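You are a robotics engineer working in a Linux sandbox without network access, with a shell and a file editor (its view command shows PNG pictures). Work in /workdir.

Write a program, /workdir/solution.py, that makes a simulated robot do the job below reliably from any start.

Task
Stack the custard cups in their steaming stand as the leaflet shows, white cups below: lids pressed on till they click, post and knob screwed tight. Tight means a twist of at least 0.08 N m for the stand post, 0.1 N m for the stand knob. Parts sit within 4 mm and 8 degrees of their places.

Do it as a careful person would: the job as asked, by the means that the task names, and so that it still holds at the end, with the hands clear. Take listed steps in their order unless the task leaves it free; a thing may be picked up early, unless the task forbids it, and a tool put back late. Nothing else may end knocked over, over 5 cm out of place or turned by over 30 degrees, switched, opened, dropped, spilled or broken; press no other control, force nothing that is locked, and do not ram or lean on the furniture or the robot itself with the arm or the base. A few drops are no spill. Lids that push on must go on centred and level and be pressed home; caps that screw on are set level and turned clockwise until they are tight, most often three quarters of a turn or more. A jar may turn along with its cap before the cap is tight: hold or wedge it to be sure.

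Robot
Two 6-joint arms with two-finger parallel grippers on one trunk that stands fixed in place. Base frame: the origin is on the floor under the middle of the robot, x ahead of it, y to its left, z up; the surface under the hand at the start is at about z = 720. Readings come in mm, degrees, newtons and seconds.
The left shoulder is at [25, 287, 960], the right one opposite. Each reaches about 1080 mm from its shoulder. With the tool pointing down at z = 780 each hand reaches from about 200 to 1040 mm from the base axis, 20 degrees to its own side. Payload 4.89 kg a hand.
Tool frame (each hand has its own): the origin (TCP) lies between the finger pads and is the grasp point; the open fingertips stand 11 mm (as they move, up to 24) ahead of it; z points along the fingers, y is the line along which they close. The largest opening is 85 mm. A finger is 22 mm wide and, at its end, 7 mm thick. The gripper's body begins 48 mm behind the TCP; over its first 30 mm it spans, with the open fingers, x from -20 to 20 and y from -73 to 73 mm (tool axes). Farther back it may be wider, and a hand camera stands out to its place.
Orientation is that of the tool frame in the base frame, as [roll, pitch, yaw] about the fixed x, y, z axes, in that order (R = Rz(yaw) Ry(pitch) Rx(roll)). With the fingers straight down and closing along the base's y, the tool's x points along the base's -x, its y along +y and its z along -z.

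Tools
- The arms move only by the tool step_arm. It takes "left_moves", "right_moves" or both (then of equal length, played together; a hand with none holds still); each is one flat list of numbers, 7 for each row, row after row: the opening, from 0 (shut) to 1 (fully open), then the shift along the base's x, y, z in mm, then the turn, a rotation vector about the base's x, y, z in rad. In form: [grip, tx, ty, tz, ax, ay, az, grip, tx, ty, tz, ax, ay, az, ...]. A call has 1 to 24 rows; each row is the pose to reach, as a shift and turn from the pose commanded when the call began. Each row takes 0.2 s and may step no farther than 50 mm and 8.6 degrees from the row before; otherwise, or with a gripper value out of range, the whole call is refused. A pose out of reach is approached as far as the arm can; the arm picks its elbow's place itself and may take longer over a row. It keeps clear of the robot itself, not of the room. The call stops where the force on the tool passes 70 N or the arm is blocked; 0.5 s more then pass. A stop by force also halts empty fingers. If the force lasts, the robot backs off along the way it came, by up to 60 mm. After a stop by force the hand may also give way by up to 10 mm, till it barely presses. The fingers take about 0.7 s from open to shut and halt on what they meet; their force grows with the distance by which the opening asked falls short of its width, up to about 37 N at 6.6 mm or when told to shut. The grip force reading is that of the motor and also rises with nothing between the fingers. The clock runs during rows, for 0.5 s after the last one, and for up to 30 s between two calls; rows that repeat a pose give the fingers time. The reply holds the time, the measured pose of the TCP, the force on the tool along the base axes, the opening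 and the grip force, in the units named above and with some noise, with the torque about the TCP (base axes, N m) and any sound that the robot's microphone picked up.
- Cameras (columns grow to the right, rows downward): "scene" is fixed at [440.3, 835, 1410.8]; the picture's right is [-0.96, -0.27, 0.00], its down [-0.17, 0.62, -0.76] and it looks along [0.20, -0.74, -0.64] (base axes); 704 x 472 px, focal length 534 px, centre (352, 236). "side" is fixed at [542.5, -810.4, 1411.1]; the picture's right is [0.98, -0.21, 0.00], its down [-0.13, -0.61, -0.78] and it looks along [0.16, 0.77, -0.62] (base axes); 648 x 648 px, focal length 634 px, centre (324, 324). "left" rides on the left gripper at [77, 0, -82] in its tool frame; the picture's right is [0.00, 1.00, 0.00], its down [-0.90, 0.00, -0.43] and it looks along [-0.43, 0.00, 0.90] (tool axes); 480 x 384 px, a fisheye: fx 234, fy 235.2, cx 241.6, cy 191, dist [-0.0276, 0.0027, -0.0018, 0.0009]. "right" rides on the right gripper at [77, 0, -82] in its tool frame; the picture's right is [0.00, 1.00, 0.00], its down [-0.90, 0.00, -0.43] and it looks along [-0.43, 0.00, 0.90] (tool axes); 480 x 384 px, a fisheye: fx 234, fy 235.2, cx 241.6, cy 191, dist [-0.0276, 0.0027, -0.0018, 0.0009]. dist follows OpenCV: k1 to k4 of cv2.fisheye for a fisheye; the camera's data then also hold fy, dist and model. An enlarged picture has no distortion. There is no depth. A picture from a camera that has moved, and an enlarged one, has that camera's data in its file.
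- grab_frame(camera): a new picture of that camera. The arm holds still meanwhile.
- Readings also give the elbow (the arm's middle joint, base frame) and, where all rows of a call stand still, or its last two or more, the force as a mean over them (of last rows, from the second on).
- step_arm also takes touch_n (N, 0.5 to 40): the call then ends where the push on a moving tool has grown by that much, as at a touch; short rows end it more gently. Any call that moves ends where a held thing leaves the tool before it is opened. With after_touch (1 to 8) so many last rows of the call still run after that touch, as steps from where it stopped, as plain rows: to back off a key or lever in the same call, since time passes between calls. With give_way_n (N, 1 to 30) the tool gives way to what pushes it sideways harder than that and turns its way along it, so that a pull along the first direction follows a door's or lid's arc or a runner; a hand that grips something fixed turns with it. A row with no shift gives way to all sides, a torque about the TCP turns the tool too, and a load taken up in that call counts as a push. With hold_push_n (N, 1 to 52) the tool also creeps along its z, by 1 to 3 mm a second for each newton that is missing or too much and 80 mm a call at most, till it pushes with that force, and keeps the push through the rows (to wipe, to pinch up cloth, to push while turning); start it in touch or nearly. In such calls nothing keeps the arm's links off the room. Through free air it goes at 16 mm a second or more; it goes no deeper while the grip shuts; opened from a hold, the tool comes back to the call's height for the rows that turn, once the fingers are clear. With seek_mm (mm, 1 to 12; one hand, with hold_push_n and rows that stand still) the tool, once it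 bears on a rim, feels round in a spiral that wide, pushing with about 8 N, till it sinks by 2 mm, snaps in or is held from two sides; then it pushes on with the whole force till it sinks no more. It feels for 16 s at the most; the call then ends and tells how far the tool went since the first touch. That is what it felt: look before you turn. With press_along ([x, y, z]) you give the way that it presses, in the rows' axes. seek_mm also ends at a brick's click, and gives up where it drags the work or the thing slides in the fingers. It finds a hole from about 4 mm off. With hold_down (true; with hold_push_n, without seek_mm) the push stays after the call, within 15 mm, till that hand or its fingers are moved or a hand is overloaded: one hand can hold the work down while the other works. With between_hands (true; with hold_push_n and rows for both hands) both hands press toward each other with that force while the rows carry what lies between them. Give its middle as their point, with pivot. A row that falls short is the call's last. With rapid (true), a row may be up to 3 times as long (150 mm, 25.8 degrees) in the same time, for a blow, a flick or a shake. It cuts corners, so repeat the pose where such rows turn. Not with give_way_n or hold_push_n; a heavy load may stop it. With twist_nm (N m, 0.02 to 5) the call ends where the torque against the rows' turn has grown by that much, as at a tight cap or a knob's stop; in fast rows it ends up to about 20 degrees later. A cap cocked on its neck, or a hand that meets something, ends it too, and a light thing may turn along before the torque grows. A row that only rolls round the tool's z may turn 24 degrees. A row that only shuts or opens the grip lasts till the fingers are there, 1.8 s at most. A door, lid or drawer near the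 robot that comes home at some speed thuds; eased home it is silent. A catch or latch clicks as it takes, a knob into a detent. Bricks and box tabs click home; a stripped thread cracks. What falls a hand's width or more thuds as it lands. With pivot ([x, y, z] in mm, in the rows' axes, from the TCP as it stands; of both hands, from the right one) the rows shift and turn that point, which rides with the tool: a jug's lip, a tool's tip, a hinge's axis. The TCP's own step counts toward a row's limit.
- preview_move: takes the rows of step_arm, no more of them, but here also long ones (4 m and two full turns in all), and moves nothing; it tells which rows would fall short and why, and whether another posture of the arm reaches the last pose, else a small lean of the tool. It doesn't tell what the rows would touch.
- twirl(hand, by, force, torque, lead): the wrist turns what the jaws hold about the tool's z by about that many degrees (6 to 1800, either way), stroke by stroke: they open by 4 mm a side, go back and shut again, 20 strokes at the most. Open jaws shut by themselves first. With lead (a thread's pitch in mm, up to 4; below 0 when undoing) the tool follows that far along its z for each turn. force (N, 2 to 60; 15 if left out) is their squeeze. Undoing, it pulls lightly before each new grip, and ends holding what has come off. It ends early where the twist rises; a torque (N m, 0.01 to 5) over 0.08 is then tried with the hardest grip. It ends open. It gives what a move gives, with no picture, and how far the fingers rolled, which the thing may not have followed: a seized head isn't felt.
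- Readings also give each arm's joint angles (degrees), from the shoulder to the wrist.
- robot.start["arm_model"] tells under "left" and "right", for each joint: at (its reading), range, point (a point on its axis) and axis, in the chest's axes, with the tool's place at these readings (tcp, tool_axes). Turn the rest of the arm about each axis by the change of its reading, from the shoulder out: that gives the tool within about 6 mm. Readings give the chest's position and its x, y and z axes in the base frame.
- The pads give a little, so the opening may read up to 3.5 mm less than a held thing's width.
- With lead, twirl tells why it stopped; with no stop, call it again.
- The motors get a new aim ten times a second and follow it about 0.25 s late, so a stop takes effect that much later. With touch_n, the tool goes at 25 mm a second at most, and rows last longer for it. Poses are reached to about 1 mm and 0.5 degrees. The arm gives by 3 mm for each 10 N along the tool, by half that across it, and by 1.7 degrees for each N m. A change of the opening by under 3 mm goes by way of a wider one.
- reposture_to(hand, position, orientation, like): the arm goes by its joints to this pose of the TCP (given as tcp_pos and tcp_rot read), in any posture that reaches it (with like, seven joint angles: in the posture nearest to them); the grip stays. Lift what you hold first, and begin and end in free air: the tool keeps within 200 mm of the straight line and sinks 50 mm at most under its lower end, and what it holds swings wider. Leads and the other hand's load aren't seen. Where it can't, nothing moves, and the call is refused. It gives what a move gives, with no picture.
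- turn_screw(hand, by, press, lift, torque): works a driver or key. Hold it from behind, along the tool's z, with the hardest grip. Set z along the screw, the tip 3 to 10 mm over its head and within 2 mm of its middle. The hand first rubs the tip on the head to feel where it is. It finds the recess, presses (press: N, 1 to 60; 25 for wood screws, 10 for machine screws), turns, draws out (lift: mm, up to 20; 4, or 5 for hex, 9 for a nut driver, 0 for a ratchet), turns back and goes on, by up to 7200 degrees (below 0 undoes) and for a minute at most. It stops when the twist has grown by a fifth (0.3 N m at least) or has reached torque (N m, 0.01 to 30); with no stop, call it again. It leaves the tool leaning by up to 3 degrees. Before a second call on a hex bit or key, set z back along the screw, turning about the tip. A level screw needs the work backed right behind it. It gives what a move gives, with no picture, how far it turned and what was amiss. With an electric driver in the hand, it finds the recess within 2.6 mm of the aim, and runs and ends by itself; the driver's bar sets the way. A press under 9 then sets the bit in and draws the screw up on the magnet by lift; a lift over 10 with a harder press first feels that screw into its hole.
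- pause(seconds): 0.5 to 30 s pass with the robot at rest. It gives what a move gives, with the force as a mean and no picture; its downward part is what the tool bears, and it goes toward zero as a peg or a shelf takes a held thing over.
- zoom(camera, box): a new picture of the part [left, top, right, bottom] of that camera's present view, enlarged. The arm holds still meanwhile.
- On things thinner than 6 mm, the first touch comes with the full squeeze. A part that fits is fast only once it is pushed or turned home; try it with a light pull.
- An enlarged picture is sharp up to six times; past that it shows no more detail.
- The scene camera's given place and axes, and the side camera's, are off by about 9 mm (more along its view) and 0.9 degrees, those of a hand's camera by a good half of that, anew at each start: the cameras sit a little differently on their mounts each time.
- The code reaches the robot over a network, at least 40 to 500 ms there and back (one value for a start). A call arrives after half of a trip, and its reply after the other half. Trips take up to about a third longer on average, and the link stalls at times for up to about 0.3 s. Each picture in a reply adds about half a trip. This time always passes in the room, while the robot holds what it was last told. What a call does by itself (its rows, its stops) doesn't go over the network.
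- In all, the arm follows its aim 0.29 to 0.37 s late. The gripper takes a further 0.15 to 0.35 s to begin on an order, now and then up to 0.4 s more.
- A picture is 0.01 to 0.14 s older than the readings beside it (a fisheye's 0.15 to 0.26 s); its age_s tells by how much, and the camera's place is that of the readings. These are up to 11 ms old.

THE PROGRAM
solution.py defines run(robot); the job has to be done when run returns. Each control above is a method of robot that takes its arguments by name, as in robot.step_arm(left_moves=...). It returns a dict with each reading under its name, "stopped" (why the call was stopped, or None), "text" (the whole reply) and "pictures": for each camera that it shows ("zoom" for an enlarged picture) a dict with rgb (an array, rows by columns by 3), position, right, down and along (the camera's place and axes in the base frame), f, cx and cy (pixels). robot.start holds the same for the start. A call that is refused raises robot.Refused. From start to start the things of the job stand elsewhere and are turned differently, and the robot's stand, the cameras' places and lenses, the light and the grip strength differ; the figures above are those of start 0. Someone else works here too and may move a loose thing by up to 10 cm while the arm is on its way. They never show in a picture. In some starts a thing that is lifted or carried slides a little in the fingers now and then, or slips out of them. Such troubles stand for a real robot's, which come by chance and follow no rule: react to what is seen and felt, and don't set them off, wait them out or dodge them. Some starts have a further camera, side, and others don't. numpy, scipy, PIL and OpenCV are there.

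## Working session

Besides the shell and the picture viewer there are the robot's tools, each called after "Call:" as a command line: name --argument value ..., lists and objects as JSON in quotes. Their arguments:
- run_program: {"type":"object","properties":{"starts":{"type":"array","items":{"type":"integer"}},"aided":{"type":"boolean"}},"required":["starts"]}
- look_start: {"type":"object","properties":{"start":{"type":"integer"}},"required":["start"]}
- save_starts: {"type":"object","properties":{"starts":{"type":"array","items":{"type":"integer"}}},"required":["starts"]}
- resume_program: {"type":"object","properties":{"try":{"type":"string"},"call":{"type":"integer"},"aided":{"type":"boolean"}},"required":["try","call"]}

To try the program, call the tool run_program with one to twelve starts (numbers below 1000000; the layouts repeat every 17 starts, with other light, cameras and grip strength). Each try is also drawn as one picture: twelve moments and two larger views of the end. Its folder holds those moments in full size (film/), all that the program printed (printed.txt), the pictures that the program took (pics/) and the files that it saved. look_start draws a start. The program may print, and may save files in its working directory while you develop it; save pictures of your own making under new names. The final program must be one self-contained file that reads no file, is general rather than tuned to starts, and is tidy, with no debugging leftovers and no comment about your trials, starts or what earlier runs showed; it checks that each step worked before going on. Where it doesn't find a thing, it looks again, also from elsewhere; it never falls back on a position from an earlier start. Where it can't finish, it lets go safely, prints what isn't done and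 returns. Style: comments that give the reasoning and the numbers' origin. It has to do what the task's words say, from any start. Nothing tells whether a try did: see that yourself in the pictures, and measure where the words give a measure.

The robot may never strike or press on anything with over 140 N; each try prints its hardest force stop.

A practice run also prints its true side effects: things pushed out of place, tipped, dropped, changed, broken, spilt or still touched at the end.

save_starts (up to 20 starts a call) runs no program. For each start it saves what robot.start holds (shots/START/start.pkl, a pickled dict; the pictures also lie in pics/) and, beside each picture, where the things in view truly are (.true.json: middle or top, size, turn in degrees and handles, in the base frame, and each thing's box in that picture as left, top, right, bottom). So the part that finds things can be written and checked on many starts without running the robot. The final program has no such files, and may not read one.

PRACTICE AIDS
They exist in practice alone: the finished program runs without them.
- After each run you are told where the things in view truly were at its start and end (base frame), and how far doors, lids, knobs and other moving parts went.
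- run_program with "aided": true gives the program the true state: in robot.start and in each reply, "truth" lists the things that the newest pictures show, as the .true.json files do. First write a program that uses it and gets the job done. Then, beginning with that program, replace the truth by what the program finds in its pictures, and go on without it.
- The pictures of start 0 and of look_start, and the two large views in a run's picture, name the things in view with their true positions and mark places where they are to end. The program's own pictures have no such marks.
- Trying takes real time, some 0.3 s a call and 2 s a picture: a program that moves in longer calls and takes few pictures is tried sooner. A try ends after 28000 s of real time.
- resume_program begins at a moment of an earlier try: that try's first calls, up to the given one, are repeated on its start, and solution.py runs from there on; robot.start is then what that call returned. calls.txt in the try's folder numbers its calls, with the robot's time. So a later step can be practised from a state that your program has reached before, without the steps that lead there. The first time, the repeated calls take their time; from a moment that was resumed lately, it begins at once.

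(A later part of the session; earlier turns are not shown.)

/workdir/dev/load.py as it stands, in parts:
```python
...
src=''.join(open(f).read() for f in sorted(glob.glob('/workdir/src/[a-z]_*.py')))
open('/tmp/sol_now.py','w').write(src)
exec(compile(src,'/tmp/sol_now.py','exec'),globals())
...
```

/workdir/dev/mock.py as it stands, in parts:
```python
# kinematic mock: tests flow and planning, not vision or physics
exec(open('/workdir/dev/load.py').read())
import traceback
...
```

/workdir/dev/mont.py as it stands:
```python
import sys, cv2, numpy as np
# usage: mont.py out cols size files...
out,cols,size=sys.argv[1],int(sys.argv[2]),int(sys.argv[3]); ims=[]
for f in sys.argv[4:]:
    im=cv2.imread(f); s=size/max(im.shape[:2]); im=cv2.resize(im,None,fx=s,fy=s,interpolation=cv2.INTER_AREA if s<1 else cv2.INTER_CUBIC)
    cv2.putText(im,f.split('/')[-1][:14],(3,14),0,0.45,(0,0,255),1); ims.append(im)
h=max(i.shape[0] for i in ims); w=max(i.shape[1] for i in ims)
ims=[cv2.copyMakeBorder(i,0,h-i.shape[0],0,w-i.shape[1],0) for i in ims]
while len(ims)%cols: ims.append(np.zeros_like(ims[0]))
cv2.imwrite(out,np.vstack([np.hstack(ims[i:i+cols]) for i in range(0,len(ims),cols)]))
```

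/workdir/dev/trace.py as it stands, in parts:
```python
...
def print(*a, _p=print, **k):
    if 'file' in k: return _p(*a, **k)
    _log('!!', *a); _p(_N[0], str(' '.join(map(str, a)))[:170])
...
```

```bash
cd /workdir; for d in runs/018_start*; do echo "$d snaps $(grep -c "snap" $d/trace.txt) press_lid $(grep -c '> press_lid' $d/trace.txt) $(grep twirl $d/trace.txt | grep -o 'twist[^{]*' | cut -c1-70 | tr '\n' '|')"; done; grep twirl runs/018_start102/trace.txt | cut -c1-400; ls runs/018_start102 | grep -v '^v0\|^state' ; cat runs/018_start102/printed.txt
```

```text
runs/018_start102 snaps 6 press_lid 0 twist at the wrist rose to the torque asked for |twist at the wrist rose to the torque asked for |
runs/018_start104 snaps 6 press_lid 0 twist at the wrist rose to the torque asked for |twist at the wrist rose to the torque asked for |
runs/018_start107 snaps 6 press_lid 0 twist at the wrist rose to the torque asked for |twist at the wrist rose to the torque asked for |
runs/018_start110 snaps 6 press_lid 0 twist at the wrist rose to the torque asked for |twist at the wrist rose to the torque asked for |
runs/018_start112 snaps 6 press_lid 0 twist at the wrist rose to the torque asked for |twist at the wrist rose to the torque asked for |
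runs/018_start113 snaps 6 press_lid 0 twist at the wrist rose to the torque asked for |twist at the wrist rose to the torque asked for |
runs/018_start114 snaps 6 press_lid 0 twist at the wrist rose to the torque asked for |twist at the wrist rose to the torque asked for |
runs/018_start115 snaps 6 press_lid 0 twist at the wrist rose to the torque asked for |twist at the wrist rose to the torque asked for |
runs/018_start116 snaps 6 press_lid 0 twist at the wrist rose to the torque asked for |twist at the wrist rose to the torque asked for |
runs/018_start117 snaps 6 press_lid 0 twist at the wrist rose to the torque asked for |twist at the wrist rose to the torque asked for |
runs/018_start118 snaps 6 press_lid 0 twist at the wrist rose to the torque asked for |twist at the wrist rose to the torque asked for |
runs/018_start119 snaps 6 press_lid 0 twist at the wrist rose to the torque asked for |twist at the wrist rose to the torque asked for |
  74  302.1     twirl l  {'hand': 'left', 'by': 1800, 'force': 20, 'torque': 0.14, 'lead': 1.0} [829.9  52.7 849.3] F [-0.1  0.1 -0.1] T [-0.01, -0.01, -0.01] o 24.9 0.0  {'fingers rolled': 1050.0, 'strokes': 7}
  75  323.4     twirl l  {'hand': 'left', 'by': 1800, 'force': 20, 'torque': 0.14, 'lead': 1.0} [829.8  53.  849.5] F [ 0.1 -0.  -0. ] T [0.0, 0.02, 0.01] o 24.9 0.1 the twist at the wrist rose to the torque asked for {'fingers rolled': 19.0, 'strokes': 2}
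 433 1275.9     twirl l  {'hand': 'left', 'by': 1800, 'force': 20, 'torque': 0.17, 'lead': 1.0} [830.1  52.5 914.3] F [ 0.   0.1 -0. ] T [-0.02, 0.03, 0.0] o 52.2 0.0  {'fingers rolled': 1060.0, 'strokes': 7}
 434 1341.9     twirl l  {'hand': 'left', 'by': 1800, 'force': 20, 'torque': 0.17, 'lead': 1.0} [830.1  52.7 912.2] F [-0.  -0.2 -0.3] T [0.01, 0.01, 0.04] o 52.2 0.0  {'fingers rolled': 900.0, 'strokes': 6}
 435 1378.4     twirl l  {'hand': 'left', 'by': 1800, 'force': 20, 'torque': 0.17, 'lead': 1.0} [829.8  52.7 912.1] F [0.1 0.  0. ] T [-0.01, -0.01, 0.01] o 52.2 0.0 the twist at the wrist rose to the torque asked for {'fingers rolled': 229.0, 'strokes': 4}
calls.txt
film
film.png
pics
printed.txt
solution.py
trace.txt
250 Setback with 11 parts stacked: the brown cup is not where it was seen
278 Setback with 12 parts stacked: the brown cup slipped out of the fingers
440 stacked 18 cpu 171
```

View /workdir/runs/018_start102/film.png

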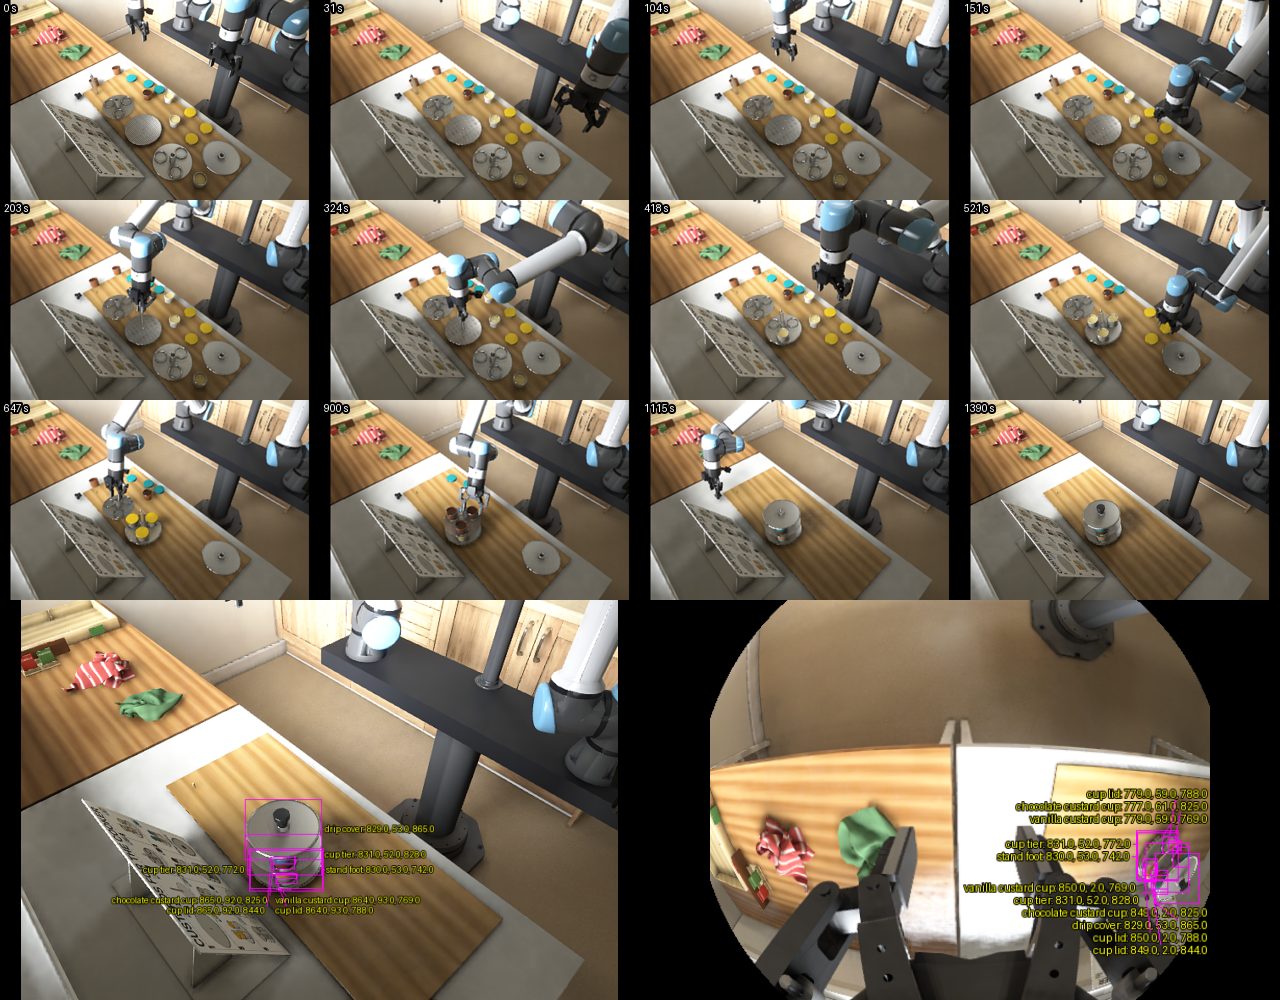

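```bash
cd /workdir; ls pics | head -40; ls runs | head -30; ls /tmp/*leaf* /tmp/*.png 2>/dev/null | head -40; ls runs/001*/pics | head -30
```

```text
002_start0
003_start0
004_start0
005_start0
005_start17
006_start1
006_start10
006_start12
006_start13
006_start17
006_start2
006_start3
006_start4
006_start5
006_start6
006_start7
006_start9
007_start2
008_start12
008_start13
008_start17
008_start20
008_start27
008_start31
008_start33
008_start4
008_start7
008_start9
009_start1
010_start1
/tmp/a.png
/tmp/bcup00.png
/tmp/bcup10.png
/tmp/bcup20.png
/tmp/bcup30.png
/tmp/bcup40.png
/tmp/bcup50.png
/tmp/bcup60.png
/tmp/dims_cup.png
/tmp/dims_post.png
/tmp/dims_tier.png
/tmp/f_006_start6.png
/tmp/f_007_start2.png
/tmp/f_008_start12.png
/tmp/f_008_start13.png
/tmp/f_008_start17.png
/tmp/f_008_start20.png
/tmp/f_008_start27.png
/tmp/f_008_start31.png
/tmp/f_008_start33.png
/tmp/f_008_start4.png
/tmp/f_008_start7.png
/tmp/f_008_start9.png
/tmp/m.png
/tmp/ov0.png
/tmp/ov1.png
/tmp/ov2.png
/tmp/postin.png
/tmp/tlid0.png
/tmp/tlid00.png
/tmp/tlid1.png
/tmp/tlid10.png
/tmp/tlid2.png
/tmp/tlid20.png
/tmp/tlid3.png
/tmp/tlid30.png
/tmp/tlid4.png
/tmp/tlid40.png
/tmp/tlid5.png
/tmp/tlid50.pngls: cannot access 'runs/001*/pics': No such file or directory
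```

```bash
cd /workdir; ls runs/002_start0 runs/002_start0/pics | head -50; ls runs/003_start0/pics | head; ls shots | head -30; ls start0/pics
```

```text
runs/002_start0:
calls.txt
film.png
pics
printed.txt
solution.py

runs/002_start0/pics:
001_zoom.png
002_zoom.png
003_zoom.png
005_zoom.png
006_zoom.png
0
1
10
11
12
13
14
15
16
2
3
4
5
6
7
8
9
000_left.json
000_left.png
000_right.json
000_right.png
000_scene.json
000_scene.png
000_side.json
000_side.pngls: cannot access 'runs/003_start0/pics': No such file or directory
```

```bash
cd /workdir; python -c "
from PIL import Image
import glob
fs=sorted(glob.glob('runs/002_start0/pics/*.png')); print([Image.open(f).size for f in fs])
"; python dev/mont.py /tmp/m.png 3 500 runs/002_start0/pics/*.png
```

```text
[(704, 472), (648, 648), (704, 472), (648, 648), (704, 472)]
```

View /tmp/m.png

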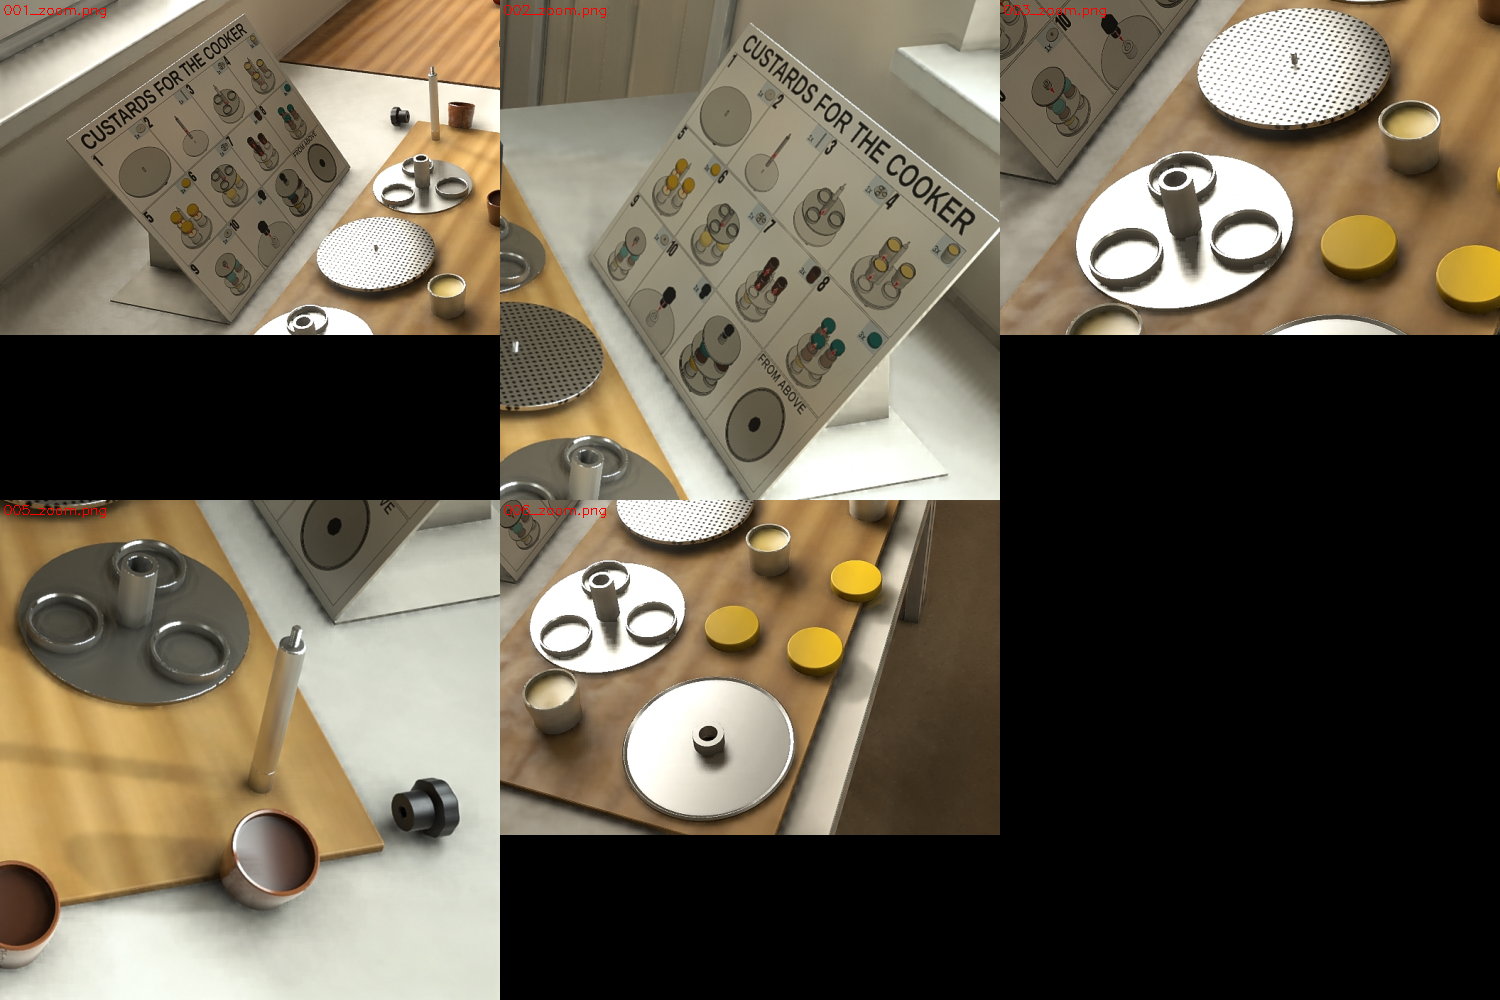

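```bash
cd /workdir; for s in 113 110 116; do echo == $s; grep -o '^ *[0-9]* .*tier@\[[^]]*\]t[0-9.]*y[-0-9.]*' runs/018_start$s/trace.txt | grep -v 'survey\|chart' | sed -E 's/^ *([0-9]+) +[0-9.]+ +([<>]? ?[a-z_]+).*tier@\[ *([^]]*)\]t([0-9.]*)y([-0-9.]*)/\1 \2 \3 y\5/' | awk '{printf "%s%s%s:%s z%s | ", $1,$2,($2==">"||$2=="<")?$3:"", $NF, $(NF-1)}' | cut -c1-2200; echo; done
```

```text
== 113
75>take:y-59.8 z728. | 75>close_in:y-59.8 z728. | 77seek:y-60.0 z727. | 77fit:y-59.9 z728. | 79fit:y-60.1 z726.9 | 79seek:y-60.0 z727.1 | 79fit:y-60.0 z728. | 80>grip:y-60.0 z728. | 86fit:y-64.9 z921.8 | 86fit:y-64.9 z921.7 | 91fit:y-65.5 z743.4 | 91fit:y-65.5 z743.4 | 93>check:y-65.5 z743.4 | 94fit:y175.1 z743. | 102>sight_stand:y175.1 z744.1 | 103fit:y176.1 z744.1 | 117>sight_stand:y176.1 z744.1 | 118fit:y175.9 z744.1 | 132>sight_stand:y175.9 z744.1 | 133fit:y175.3 z744.1 | 149fit:y174.5 z744.1 | 166fit:y175.1 z744.1 | 183fit:y173.2 z744.1 | 191>take:y-59.7 z728. | 191>close_in:y-59.7 z728. | 193seek:y-60.0 z726.6 | 193fit:y-60.2 z728. | 195fit:y-60.1 z726.9 | 195seek:y-60.0 z726.8 | 195fit:y-60.3 z728. | 196>grip:y-60.3 z728. | 200fit:y174.6 z744.1 | 202fit:y-65.3 z922.7 | 202fit:y-65.3 z922.7 | 206fit:y-65.9 z799.7 | 206fit:y-66.1 z799.1 | 208>check:y-66.1 z799.1 | 209fit:y174.5 z798.7 | 218>sight_stand:y174.5 z800.1 | 219fit:y173.1 z800.1 | 233>sight_stand:y173.1 z800.1 | 234fit:y172.8 z800.1 | 249>sight_stand:y172.8 z800.1 | 250fit:y172.3 z800.1 | 267fit:y172.8 z800.1 | 284fit:y173.0 z800.1 | 300fit:y171.8 z800.1 | 318fit:y172.2 z800.1 | 343fit:y169.8 z800.1 | 356fit:y172.0 z800.1 | 

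== 110
80>take:y-60.1 z728. | 80>close_in:y-60.1 z728. | 82seek:y-60.4 z727.8 | 82fit:y-60.4 z728. | 84fit:y-60.3 z727.8 | 84seek:y-60.4 z727.8 | 84fit:y-60.4 z728. | 85>grip:y-60.4 z728. | 92fit:y-67.5 z921.6 | 92fit:y-67.5 z921.6 | 95fit:y-68.7 z744.1 | 95fit:y-68.6 z744.2 | 97>check:y-68.6 z744.2 | 98fit:y170.5 z744.6 | 106>sight_stand:y170.5 z744.1 | 107fit:y170.7 z744.1 | 124>sight_stand:y170.7 z744.1 | 125fit:y170.8 z744.1 | 139>sight_stand:y170.8 z744.1 | 140fit:y170.9 z744.1 | 158fit:y171.3 z744.1 | 178fit:y171.3 z744.1 | 197fit:y170.7 z744.1 | 204>take:y-57.8 z728. | 204>close_in:y-57.8 z728. | 206seek:y-58.3 z729.2 | 206fit:y-58.4 z728. | 208fit:y-58.4 z728.5 | 208seek:y-61.3 z728.6 | 208fit:y-61.0 z728. | 209>grip:y-61.0 z728. | 213fit:y171.6 z744.1 | 215fit:y-69.2 z922.5 | 215fit:y-69.2 z922.4 | 218fit:y-68.9 z800.1 | 218fit:y-69.0 z800.4 | 220>check:y-69.0 z800.4 | 221fit:y171.3 z799.9 | 232>sight_stand:y171.3 z800.1 | 233fit:y171.0 z800.1 | 249>sight_stand:y171.0 z800.1 | 250fit:y171.7 z800.1 | 265>sight_stand:y171.7 z800.1 | 266fit:y170.9 z800.1 | 285fit:y171.3 z800.1 | 302fit:y171.1 z800.1 | 322fit:y171.7 z800.1 | 340fit:y171.2 z800.1 | 361fit:y174.9 z800.1 | 374fit:y174.8 z800.1 | 

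== 116
80>take:y-59.7 z728. | 80>close_in:y-59.8 z728. | 82seek:y-59.6 z728.7 | 82fit:y-59.6 z728. | 84fit:y-59.9 z728.4 | 84seek:y-59.9 z728.5 | 84fit:y-60.0 z728. | 85>grip:y-60.0 z728. | 91fit:y-67.4 z923.9 | 91fit:y-67.5 z923.9 | 95fit:y-67.1 z744.6 | 95fit:y-67.3 z744.3 | 97>check:y-67.3 z744.3 | 98fit:y172.8 z744.4 | 106>sight_stand:y172.8 z744.1 | 107fit:y172.0 z744.1 | 121>sight_stand:y172.0 z744.1 | 122fit:y171.9 z744.1 | 139>sight_stand:y171.9 z744.1 | 140fit:y171.6 z744.1 | 160fit:y170.7 z744.1 | 179fit:y171.5 z744.1 | 199fit:y171.2 z744.1 | 207>take:y-59.7 z728. | 207>close_in:y-59.7 z728. | 212seek:y-61.3 z729.5 | 212fit:y-60.8 z728. | 214fit:y-59.5 z728.8 | 214seek:y-59.0 z729.1 | 214fit:y-59.4 z728. | 215>grip:y-59.4 z728. | 219fit:y170.6 z744.1 | 221fit:y-67.2 z920.7 | 221fit:y-67.3 z920.7 | 227fit:y-68.9 z800.9 | 227fit:y-68.8 z800.9 | 229>check:y-68.8 z800.9 | 230fit:y171.1 z800.5 | 238>sight_stand:y171.1 z800.1 | 239fit:y169.9 z800.1 | 253>sight_stand:y169.9 z800.1 | 254fit:y169.0 z800.1 | 272>sight_stand:y169.0 z800.1 | 273fit:y168.8 z800.1 | 292fit:y168.6 z800.1 | 314fit:y168.6 z800.1 | 353fit:y169.3 z800.1 | 372fit:y169.9 z800.1 | 422fit:y169.1 z800.1 | 435fit:y169.2 z800.1 | 
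```

```bash
cd /workdir; python - <<'E'
from PIL import Image
im=Image.open('runs/002_start0/pics/002_zoom.png'); 
import cv2,numpy as np
a=np.array(im)
src=np.float32([[326,30],[648,290],[326,640],[117,338]]); dst=np.float32([[0,0],[1100,0],[1100,900],[0,900]])
src=np.float32([[326,29],[660,290],[328,645],[117,338]])
H=cv2.getPerspectiveTransform(src,dst)
Image.fromarray(cv2.warpPerspective(a,H,(1100,900),flags=cv2.INTER_CUBIC)).save('/tmp/a.png')
E
```

```text
(no output)
```

View /tmp/a.png

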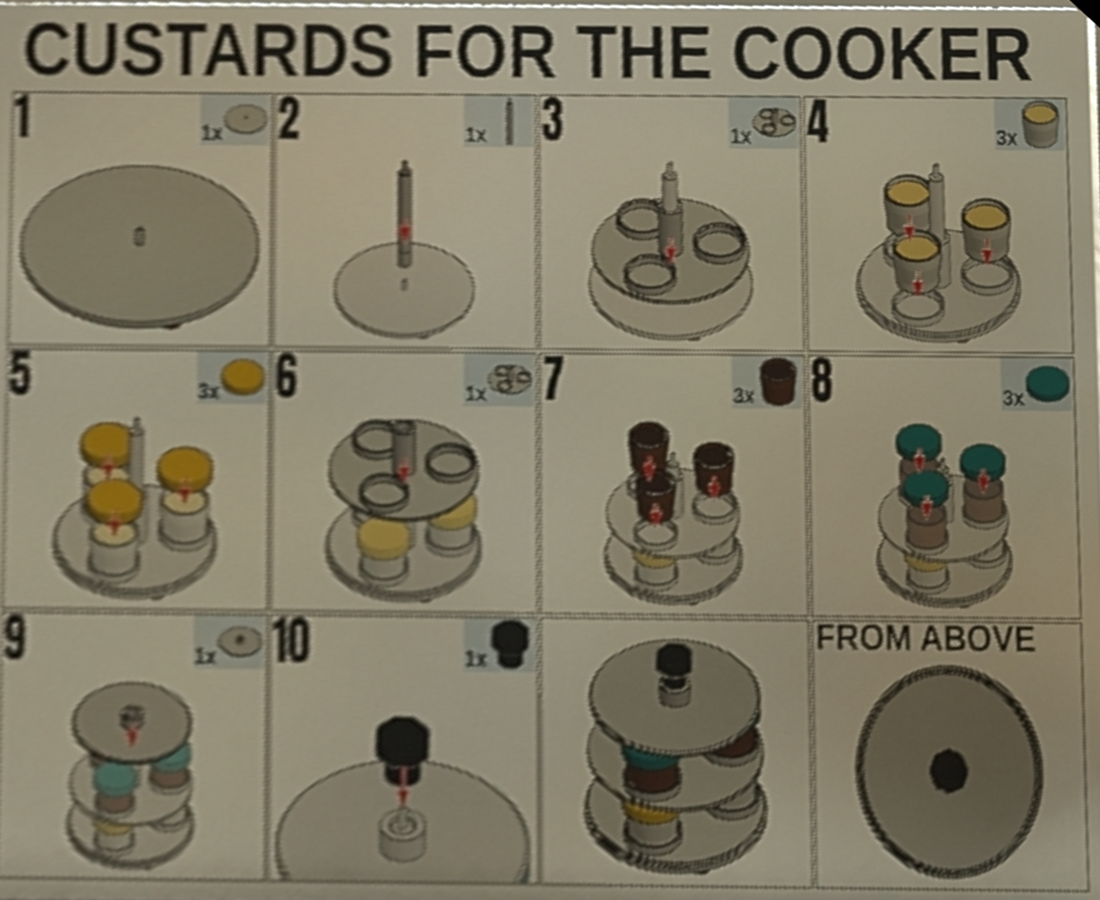

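```bash
cd /workdir; cat /tmp/rep.py; sed -e 's#/tmp/sol_now.py#/tmp/sol_alt.py#g' -e "s#^open('/tmp/sol_alt#src=src.replace('180 + aside / 3','180')\nopen('/tmp/sol_alt#" dev/load.py > /tmp/load_alt.py; sed 's#/workdir/dev/load.py#/tmp/load_alt.py#' dev/mock.py > /tmp/mock_alt.py; (timeout 560 python dev/mock.py > /tmp/m0.txt 2>&1 &  timeout 560 python /tmp/mock_alt.py > /tmp/m1.txt 2>&1; wait); for f in /tmp/m0.txt /tmp/m1.txt; do echo $f; sed -E 's/ calls.*cpu [0-9]+//; s/ (po|co|kn|fo):[^ ]*//g; s/(cu|li|ti)://g' $f | cut -c1-170; done
```

```text
def rep(f,a,b):
    f='/workdir/src/'+f; s=open(f).read(); assert s.count(a)==1,(f,a,s.count(a)); open(f,'w').write(s.replace(a,b))
/tmp/m0.txt
0 stack 18 t 844 l35/7 l-5/1 r10/3 r10/2 l0/0 l0/1 r0/1 r15/3 l0/0 r5/3 r0/2 l0/0 l5/1 r0/0 []
1 stack 18 t 774 r35/7 l-5/1 l-5/2 l10/2 l0/0 l0/1 l0/1 l0/0 l0/0 l0/0 l0/0 l0/0 l0/0 r10/2 []
2 stack 18 t 838 l35/7 l-5/3 r10/3 l10/2 l0/0 l5/2 r5/1 r15/3 l0/1 l5/1 r45/15 l0/1 l10/3 r5/1 []
3 stack 18 t 784 l35/7 l-5/2 l0/6 l10/2 l0/1 l5/3 l10/2 l15/4 l5/1 r30/6 r10/3 l5/1 l10/2 r15/3 []
4 stack 18 t 780 l35/7 l-5/3 l0/6 l10/2 l0/1 l5/3 l0/1 l30/6 l5/2 l10/2 r30/6 l5/1 l10/2 r20/5 []
5 stack 18 t 744 l35/7 l-5/2 l-5/4 l10/2 l0/1 l0/2 l0/1 l15/4 l0/1 r30/8 r20/4 l0/1 l5/2 l0/0 []
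6 stack 18 t 790 l-35/7 l-5/1 l-5/1 l10/2 r0/0 l0/1 l15/5 r0/0 r0/0 l0/0 l0/0 r0/0 l0/0 l0/1 []
7 stack 18 t 779 l35/7 l-5/4 l5/9 l10/2 l0/3 l5/4 l0/1 l30/7 l5/2 r45/13 r30/6 l10/2 l10/3 l15/3 []
9 stack 18 t 767 l35/7 l-5/2 l-5/5 l10/2 l0/1 l0/2 l0/1 l30/6 l5/1 l5/1 r30/7 l5/1 l5/1 l0/1 []
10 stack 18 t 836 l35/7 l-5/3 l-5/4 l10/2 l0/1 l0/2 l0/2 l30/6 l5/1 l5/1 r30/7 l5/1 l5/2 r0/0 l0/0 []
12 stack 18 t 775 l35/7 l-5/2 l-5/3 l10/2 l0/0 l0/2 l10/2 l15/3 l0/0 l5/1 l10/3 l0/0 l5/1 r20/6 []
13 stack 18 t 818 l35/7 l-5/2 r10/3 r10/2 l0/0 r0/1 r0/1 r15/3 l0/0 r5/2 r0/1 l0/0 l5/1 r0/1 []
14 stack 18 t 852 l35/7 l-5/1 l-5/3 r10/2 l0/0 l0/2 r0/2 l15/3 l0/0 l0/0 r5/2 l0/0 r10/3 r5/2 []
16 stack 18 t 782 l35/7 l-5/1 l-5/1 r10/2 l0/0 l0/0 l0/1 l0/0 l0/0 l0/0 r10/2 l0/0 l0/2 r5/2 []
/tmp/m1.txt
0 stack 18 t 844 l35/7 l-5/1 r10/3 r10/2 l0/1 l0/2 r0/2 l0/0 l0/1 r10/3 r0/2 l0/1 l5/1 r0/0 []
1 stack 18 t 773 r35/7 l-5/1 l-5/1 l10/2 l0/0 l0/1 l0/2 l0/0 l0/0 l0/0 l0/0 l0/0 l0/0 r10/2 []
2 stack 18 t 836 l35/7 l-5/2 r10/5 l10/2 l0/1 l5/2 r0/2 r15/3 l0/1 l5/2 r45/15 l0/1 l10/2 r5/1 []
3 stack 18 t 804 l35/7 l-5/3 r30/8 l10/2 l0/1 l5/3 l10/2 l15/4 l0/1 r30/8 r10/3 l0/1 l10/2 r10/2 []
4 stack 18 t 782 l35/7 l-5/3 l5/8 l10/2 l0/1 l5/3 l0/2 l0/0 l5/2 l10/2 r30/6 l5/1 l10/2 r20/5 []
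5 stack 18 t 763 r35/7 l-5/2 l-5/5 l10/2 l0/1 l5/2 l0/2 l0/0 l0/0 r45/10 r20/4 l0/1 l5/2 l0/0 []
6 stack 18 t 797 l-35/7 l-5/1 l-5/1 l10/2 r0/0 l0/1 r20/5 l0/0 r0/0 l0/0 l0/0 r0/0 l0/0 l0/1 []
7 stack 18 t 778 l35/7 l10/3 l5/9 l10/2 l0/2 l5/4 l0/2 l30/7 l5/2 r45/16 r30/6 l5/2 l10/3 l15/3 []
9 stack 18 t 768 l35/7 l-5/3 l-5/5 l10/2 l0/0 l5/2 l10/2 l30/6 l0/1 l5/2 r30/7 l0/1 l5/2 l0/1 []
10 stack 18 t 835 l35/7 l10/3 l-5/5 l10/2 l0/1 l5/2 l0/2 l0/0 l0/1 l5/2 r30/6 l5/1 l5/2 r0/0 l0/0 []
12 stack 18 t 769 l35/7 l-5/1 l-5/3 l10/2 l0/0 l0/2 l10/3 l15/3 l0/0 l5/1 l10/3 l0/0 l5/1 r20/5 []
13 stack 18 t 822 l35/7 l-5/1 r-5/3 r10/2 l0/1 r5/2 r0/2 l0/0 l0/1 r5/2 r0/1 l0/1 l5/1 r0/1 []
14 stack 18 t 832 l35/7 l-5/1 l-5/3 r10/2 l0/1 l0/2 l10/3 l0/0 l0/1 l0/0 r0/1 l0/1 l15/3 r0/1 []
16 stack 18 t 798 r35/7 l-5/1 l-5/1 r10/2 l0/0 l0/0 l0/2 l0/0 l0/0 l0/0 r5/2 l0/0 l0/2 r5/1 []
```

```bash
cd /workdir; for s in 102 107 112 113 114 115 116; do echo "== $s"; grep -n '!!' runs/018_start$s/trace.txt | cut -d: -f1 | while read n; do awk -v n=$n 'NR>=n-8 && NR<=n+60' runs/018_start$s/trace.txt | grep -E 'seek|!!|> hunt|hand_eye|> close_in' | head -7 | cut -c1-150; done; done
```

```text
== 102
 244  730.8 > close_in plan(right,brown cup@[ 674.4 -385.8  726. ]t16.1y0.7q0.38,5,340,2.8)
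 248  744.6       seek 1 20 cup@[ 675.9 -386.6  724.2]t13.4y1.4q0.38 d [ 1.1  0.1 -1.5]
 250  748.4       seek 2 4 cup@[ 675.9 -386.6  724.2]t13.4y1.4q0.11 d [-0.  0.  0.]
 250  748.4 !! Setback with 11 parts stacked: the brown cup is not where it was seen
 252  754.4 > hunt brown cup@[ 675.9 -386.6  724.2]t13.4y1.4q0.38
 254  757.4       seek 1 60 cup@[ 656.3 -445.4  716.5]t2.8y-0.1q0.36 d [-20.6 -54.1  -7.2]
 254  757.4 > close_in plan(right,brown cup@[ 656.3 -445.4  716.5]t2.8y-0.1q0.36,5,340,2.2)
 274  802.2       seek 2 4 cup@[ 834.9 -381.6  725.8]t17.6y-0.0q0.36 d [0.1 0.2 0.3]
 278  815.1 !! Setback with 12 parts stacked: the brown cup slipped out of the fingers
 280  819.2 > hunt brown cup@[ 830.6 -352.1  794.8]t16.4y3.2q0.41
 282  822.1       seek 1 60 cup@[ 860.  -352.3  751.7]t60.9y-0.2q0.23 d [ 47.    5.9 -52.8]
 294  857.5       seek 1 60 cup@[ 818.4 -424.4  740.2]t83.9y-23.9q0.38 d [-15.   15.5  -6.1]
 294  857.5 > close_in plan(right,brown cup@[ 818.4 -424.4  740.2]t83.9y-23.9q0.38,30,240,9.4)
 297  867.0       seek 1 20 cup@[ 818.3 -424.2  739.7]t83.4y-23.5q0.32 d [-0.1  0.2 -0.3]
 440 1389.5 !! stacked 18 cpu 171
== 107
  98  361.9 > close_in plan(left,white cup@[740.  304.8 728. ]t0.0y0.0q0.36,-5,0,2.4)
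 100  368.7       seek 1 20 cup@[739.9 304.9 727.7]t0.2y0.0q0.37 d [-0.   0.  -0.3]
 102  371.8       seek 2 4 cup@[739.9 304.8 727.9]t0.1y0.1q0.12 d [ 0.   0.  -0.1]
 102  371.8 !! Setback with 3 parts stacked: the white cup is not where it was seen
 104  377.3 > hunt white cup@[739.9 304.8 728. ]t0.0y0.0q0.38
 106  379.8       seek 1 60 cup@[790.4 279.4 727.7]t1.4y0.1q0.34 d [ 50.2 -25.   -0.3]
 119  414.9       seek 1 60 cup@[795.5 280.2 723.6]t6.2y-1.7q0.36 d [-16.7   1.8  -4.6]
 400 1160.3 !! stacked 18 cpu 155
== 112
 142  433.0 > close_in plan(left,white cup@[ 786.3 -148.   728. ]t0.0y-0.0q0.34,10,330,2.0)
 144  437.5       seek 1 20 cup@[ 785.1 -147.2  727. ]t0.2y-0.0q0.37 d [-1.3  0.8 -1. ]
 146  440.7       seek 2 4 cup@[ 785.  -147.2  726.9]t0.2y0.3q0.11 d [ 0.4 -0.2 -1.1]
 146  440.7 !! Setback with 5 parts stacked: the white cup is not where it was seen
 148  445.9 > hunt white cup@[ 784.5 -146.9  728. ]t0.0y-0.0q0.36
 153  462.5       seek 1 60 cup@[ 736.2 -115.1  731.6]t30.1y0.2q0.16 d [-58.6  32.5   0.9]
 167  497.7       seek 1 60 cup@[ 714.7 -110.1  726. ]t0.9y0.2q0.34 d [  8.9 -24.4  -2. ]
 432 1218.0 !! stacked 18 cpu 154
== 113
 325  757.1 > close_in plan(right,knob@[952. -84. 728.]t0.0y0.0q0.00,30,50,6.2)
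 329  771.6       seek 1 20 knob@[977.1 -91.1 733.1]t10.5y-16.4q0.14 d [27.7 -7.   4.8]
 329  771.6 !! Setback with 17 parts stacked: the knob is not where it was seen
 331  777.8 > hunt knob@[952. -84. 728.]t0.0y0.0q0.00
 333  780.6       seek 1 60 knob@[991.7 -80.8 720.4]t1.3y-18.4q0.45 d [39.6  2.9 -7.6]
 333  780.6 > close_in plan(right,knob@[991.7 -80.8 720.4]t1.3y-18.4q0.45,30,80,7.9)
 335  790.1       seek 1 20 knob@[992.  -79.8 719.2]t0.4y25.7q0.43 d [ 0.4  1.2 -1.2]
 365 1017.2 !! stacked 18 cpu 149
== 114
 100  360.8 > close_in plan(left,white cup@[739.2 170.2 728. ]t0.0y0.0q0.31,-5,350,1.7)
 102  366.8       seek 1 20 cup@[739.7 171.3 727.3]t0.3y-0.0q0.35 d [ 0.6  1.  -0.7]
 104  369.8       seek 2 4 cup@[739.8 171.4 727.2]t0.4y0.0q0.11 d [ 0.3  0.1 -0.8]
 104  369.8 !! Setback with 3 parts stacked: the white cup is not where it was seen
 106  374.9 > hunt white cup@[739.5 171.2 728. ]t0.0y-0.0q0.36
 108  377.3       seek 1 60 cup@[683.4 149.9 725. ]t4.9y-0.7q0.37 d [-56.8 -19.7  -3. ]
 108  377.3 > close_in plan(left,white cup@[683.4 149.9 725. ]t4.9y-0.7q0.37,-5,350,1.6)
 382 1107.2 !! stacked 18 cpu 150
== 115
  35  115.6       hand_eye inf teal lid@[ 655.5 -410.3  715.3]t9.1y-0.0q0.13
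  35  115.6 !! Setback with 1 parts stacked: the teal lid did not stay where it was seen
  72  232.4       hand_eye 0.16061844404284464 teal lid@[ 606.1 -101.   728.1]t0.2y-0.0q0.42
  86  264.6       hand_eye 0.17630542410148378 yellow lid@[570.1 110.7 728.4]t0.1y0.0q0.40
  86  264.6 > close_in plan(right,post@[ 867.3 -330.2  728. ]t0.0y-0.0q0.41,10,0,1.7)
  90  285.6       seek 1 20 post@[ 868.8 -329.6  727.8]t0.5y-0.0q0.34 d [ 0.9  0.5 -0.2]
  92  288.5       seek 2 4 post@[ 868.5 -329.8  727.9]t0.4y0.0q0.34 d [ 0.4 -0.1 -0.1]
 420 1263.5 !! stacked 18 cpu 187
== 116
 323  813.7       seek 1 20 lid@[ 738.2 -352.   725.4]t11.1y-1.7q0.34 d [-2.5  0.9 -3.4]
 323  813.7 > close_in plan(right,teal lid@[ 738.2 -352.   725.4]t11.1y-1.7q0.42,5,350,1.6)
 325  817.1       seek 1 20 lid@[ 738.6 -351.6  725.4]t12.3y1.0q0.35 d [ 0.6  0.3 -0. ]
 327  819.9       seek 2 4 lid@[ 738.5 -351.6  725.7]t12.5y1.1q0.12 d [-0.  -0.   0.2]
 327  819.9 !! Setback with 15 parts stacked: the teal lid is not where it was seen
 329  824.4 > hunt teal lid@[ 738.6 -351.6  725.4]t12.3y1.0q0.42
 331  826.9       seek 1 60 lid@[ 703.2 -371.9  756.4]t16.1y-1.1q0.08 d [-36.9 -19.6  30.9]
 382  934.5 > close_in plan(right,knob@[ 698. -350.  728.]t0.0y0.0q0.00,10,350,2.8)
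 386  949.3       seek 1 20 knob@[ 700.8 -356.9  740.3]t92.8y0.0q0.11 d [ 2.8  7.5 -2.8]
 386  949.3 !! Setback with 17 parts stacked: the knob is not where it was seen
 388  955.5 > hunt knob@[ 698. -350.  728.]t0.0y0.0q0.00
 390  958.5       seek 1 60 knob@[ 648.3 -340.7  740.4]t94.3y-0.1q0.10 d [-50.   -5.   -3.1]
 402  993.1       seek 1 60 knob@[ 531.4 -309.8  742.8]t74.7y-66.5q0.17 d [-22.7 -51.8   4.2]
 404 1001.5       seek 1 60 knob@[533.4  13.5 741.8]t71.2y-0.5q0.12 d [-16.9  39.3   4.1]
 444 1276.5 !! stacked 18 cpu 179
```

```bash
cd /workdir; awk '$1>=329 && $1<=425' runs/018_start116/trace.txt | grep -E 'seek|!!|> hunt|> close_in' | cut -c1-150; grep -o 'knob@[^q]*q' runs/018_start116/trace.txt | head -4;  grep -o 'knob@[^q]*q' runs/018_start113/trace.txt | head -3; ls runs/018_start116/pics | head -20 | tr '\n' ' '
```

```text
 329  824.4 > hunt teal lid@[ 738.6 -351.6  725.4]t12.3y1.0q0.42
 331  826.9       seek 1 60 lid@[ 703.2 -371.9  756.4]t16.1y-1.1q0.08 d [-36.9 -19.6  30.9]
 343  857.0       seek 1 60 lid@[ 664.1 -418.1  718.4]t15.7y-1.0q0.42 d [ 31.4 -20.2  -9.8]
 343  857.0 > close_in plan(right,teal lid@[ 664.1 -418.1  718.4]t15.7y-1.0q0.42,10,20,2.2)
 345  860.8       seek 1 20 lid@[ 661.4 -417.2  720.3]t1.5y0.0q0.36 d [-4.   1.2  2.1]
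 347  863.3       seek 2 4 lid@[ 661.6 -417.1  719.9]t0.5y0.0q0.35 d [ 0.   0.  -0.1]
 361  888.8 > close_in plan(left,cover@[692.6 518.6 728. ]t0.0y0.0q0.33,0,20,2.3)
 365  902.2       seek 1 20 cover@[692.8 519.1 728.6]t0.7y-0.0q0.39 d [0.3 0.5 0.6]
 367  905.1       seek 2 4 cover@[692.8 519.  728.6]t0.4y-0.0q0.41 d [ 0.2 -0.   0.6]
 378  929.7     step_arm l 6r g22 {'hold_push_n': 8, 'seek_mm': 3} [825.6  89.1 885.8] F [0.1 1.5 2.9] T [0.01, -0.02, 0.01] o 29.6 35.3 stopped in ro
 382  934.5 > close_in plan(right,knob@[ 698. -350.  728.]t0.0y0.0q0.00,10,350,2.8)
 386  949.3       seek 1 20 knob@[ 700.8 -356.9  740.3]t92.8y0.0q0.11 d [ 2.8  7.5 -2.8]
 386  949.3 !! Setback with 17 parts stacked: the knob is not where it was seen
 388  955.5 > hunt knob@[ 698. -350.  728.]t0.0y0.0q0.00
 390  958.5       seek 1 60 knob@[ 648.3 -340.7  740.4]t94.3y-0.1q0.10 d [-50.   -5.   -3.1]
 402  993.1       seek 1 60 knob@[ 531.4 -309.8  742.8]t74.7y-66.5q0.17 d [-22.7 -51.8   4.2]
 404 1001.5       seek 1 60 knob@[533.4  13.5 741.8]t71.2y-0.5q0.12 d [-16.9  39.3   4.1]
 408 1018.5       seek 1 60 knob@[543.2 277.7 740.2]t64.8y8.6q0.15 d [-21.4  24.8   3.9]
 412 1035.6       seek 1 60 knob@[1027.1 -336.   719.1]t1.5y-5.4q0.41 d [16.9 -4.3 -8.9]
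 412 1035.6 > close_in plan(right,knob@[1027.1 -336.   719.1]t1.5y-5.4q0.41,20,0,3.7)
 414 1043.5       seek 1 20 knob@[1026.7 -336.4  719.6]t0.1y-4.3q0.39 d [-0.2 -0.1  0.5]
 416 1048.0       seek 2 4 knob@[1026.4 -336.2  720. ]t0.2y-4.4q0.38 d [ 0.1  0.1 -0. ]
knob@[ 698. -350.  728.]t0.0y0.0q
knob@[ 698. -350.  728.]t0.0y0.0q
knob@[ 698. -350.  728.]t0.0y0.0q
knob@[ 698. -350.  728.]t0.0y0.0q
knob@[952. -84. 728.]t0.0y0.0q
knob@[952. -84. 728.]t0.0y0.0q
knob@[952. -84. 728.]t0.0y0.0q
000_left.json 000_left.png 000_right.json 000_right.png 000_scene.json 000_scene.png 000_side.json 000_side.png 006_zoom.json 006_zoom.png 008_zoom.json 008_zoom.png 012_zoom.json 012_zoom.png 015_zoom.json 015_zoom.png 018_zoom.json 018_zoom.png 020_zoom.json 020_zoom.png 
```

```bash
cd /workdir; python dev/mont.py /tmp/m.png 3 460 $(ls runs/018_start116/pics/0[0-2]*_zoom.png | head -9)
```

```text
(no output)
```

View /tmp/m.png

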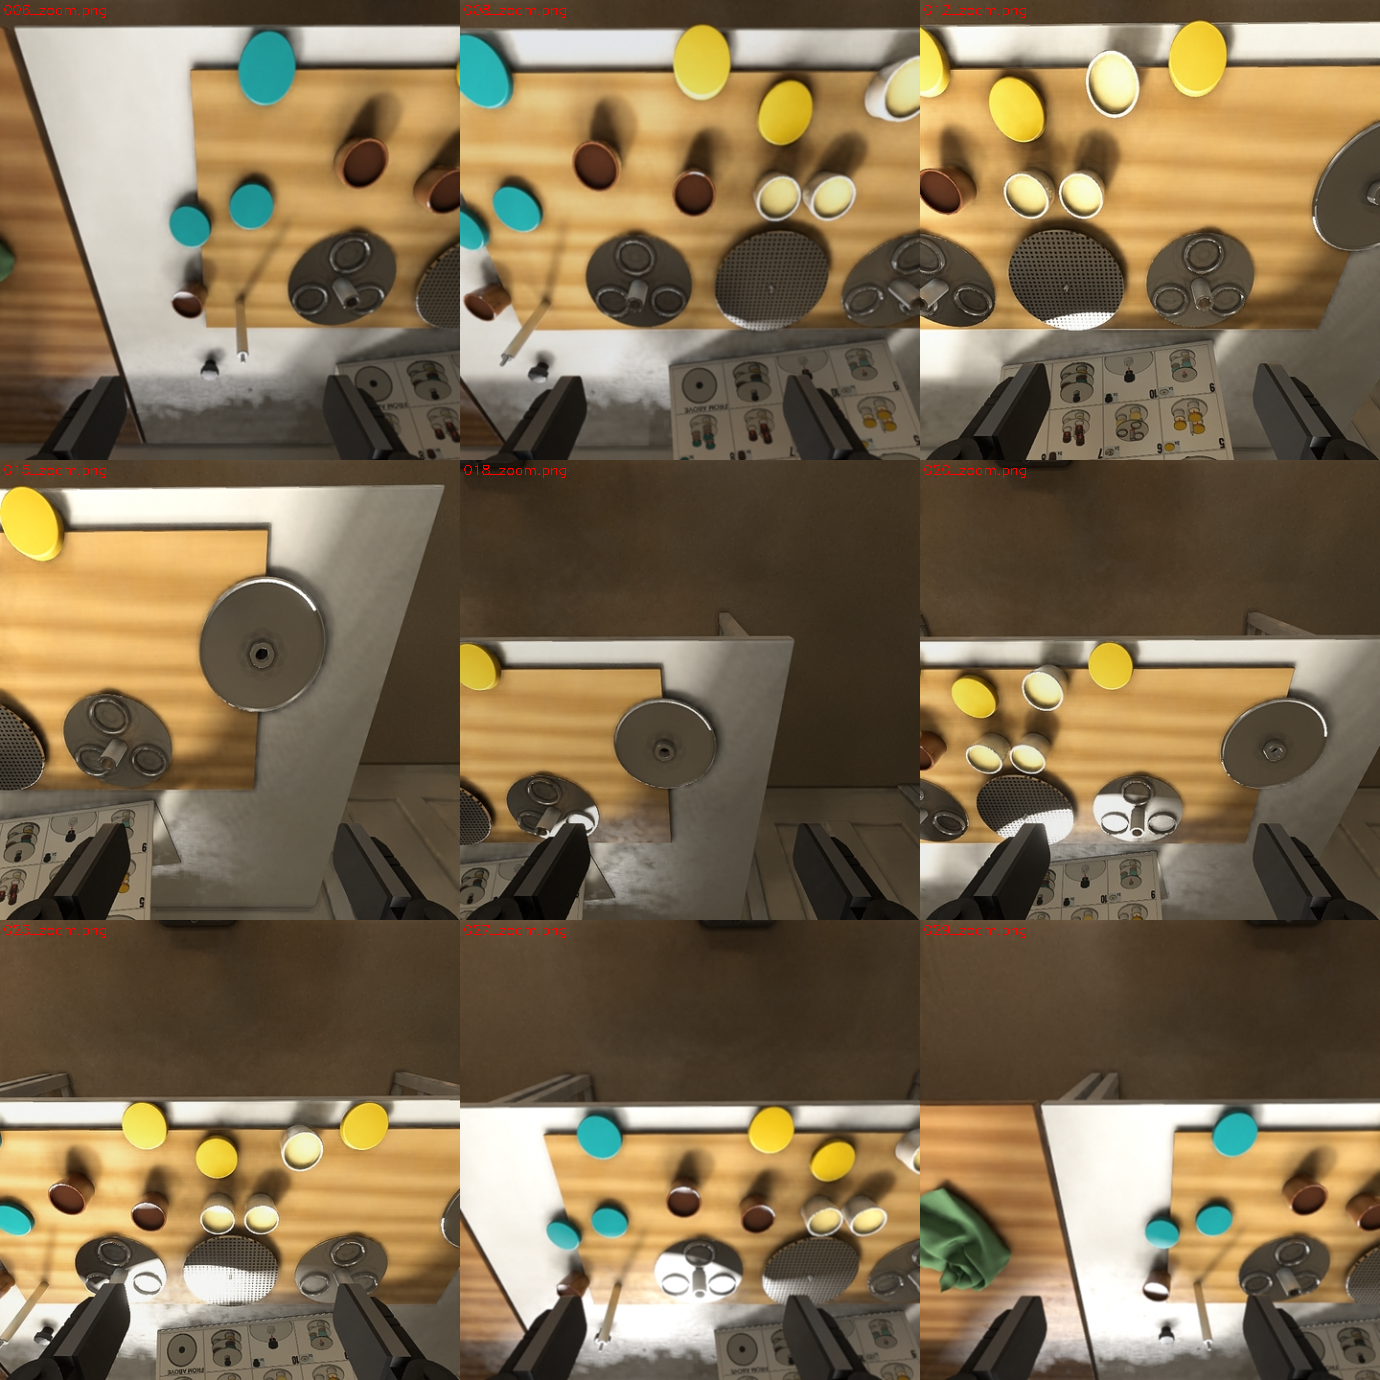

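```bash
cd /workdir; sed -n 20,60p dev/load.py
```

```text
    return list(T.values())
def draw(view,parts,others=(),k=2,col=(255,0,255)):
    im=cv2.resize(view.lens['rgb'][:,:,::-1],None,fx=k,fy=k,interpolation=cv2.INTER_CUBIC)
    for p in parts:
        P,_=shown_outline([p],view,others)
        for u in view.pixels(P): cv2.circle(im,(int((u[0]*k+(k-1)/2)*16),int((u[1]*k+(k-1)/2)*16)),16,col,-1,cv2.LINE_AA,4)
    return im
RUNS=['006_start6','007_start2']+[f'008_start{n}' for n in (4,7,9,12,13,17,20,27,31,33)]
def runviews(r):
    """n -> View (with .parts,.others as they were thought to be when the picture was taken)"""
    d=f'/workdir/runs/{r}'; calls=[l.split() for l in open(d+'/calls.txt') if l[0].isdigit()]
    z=[int(c[0]) for c in calls if c[-1]=='zoom']; pics=sorted(glob.glob(d+'/pics/*_zoom.png'),key=lambda f:int(f.split('/')[-1].split('_')[0])); out={}
    for n,f in zip(z,pics):
        if not os.path.exists(f'{d}/v{n:04d}.pkl'): continue
        s=pickle.load(open(f'{d}/v{n:04d}.pkl','rb')); a=FakeArm(s.get('side','?')); a.pose=s['tool']; a.opening=s['opening']; a.mount=s['mount']
        class Lazy(dict):
            def __missing__(self,k):
                if k=='rgb': self[k]=cv2.imread(self['file'])[:,:,::-1].copy(); return self[k]
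                raise KeyError(k)
        v=View(Lazy(s['lens'],file=f),a); v.n=n; v.run=r
        v.parts=[Part(p[0],p[1]) for p in s['parts']]; v.others=[Part(p[0],p[1]) for p in s['others']]; v.calibrated=not np.allclose(a.mount,MOUNT)
        out[n]=v
    return out
def zooms(r):
    d=f'/workdir/runs/{r}'; calls=[l.split() for l in open(d+'/calls.txt') if l[0].isdigit()]
    z=[int(c[0]) for c in calls if c[-1]=='zoom']; pics=sorted(glob.glob(d+'/pics/*_zoom.png'),key=lambda f:int(f.split('/')[-1].split('_')[0])); return dict(zip(z,pics))
def surveys(r):
    """list of (views, result line) for each survey in a traced run; cameras uncalibrated (nominal mount)"""
    Zs=zooms(r); out=[]; side={}; pos={}; start=None; arms={s:FakeArm(s) for s in 'lr'}
    for l in open(f'/workdir/runs/{r}/trace.txt'):
        w=l.split()
        if len(w)<4 or not w[0].isdigit(): continue
        if w[2]=='step_arm': side[int(w[0])+1]=w[3]; pos[int(w[0])+1]=[float(x) for x in l.split('[')[1].split(']')[0].split()]
        if w[2:4]==['>','survey']: start=int(w[0])
        if w[2:4]==['<','survey']:
            vs=[]
            for n in Zs:
                if start<n<=int(w[0]):
                    j=json.load(open(Zs[n][:-4]+'.json')); j['rgb']=cv2.imread(Zs[n])[:,:,::-1].copy()
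                    a=arms[side[n]]; a.pose=pointing(pos[n],lean=10); a.opening=85; v=View(j,a); v.n=n; vs.append(v)
            out.append((vs,l))
```

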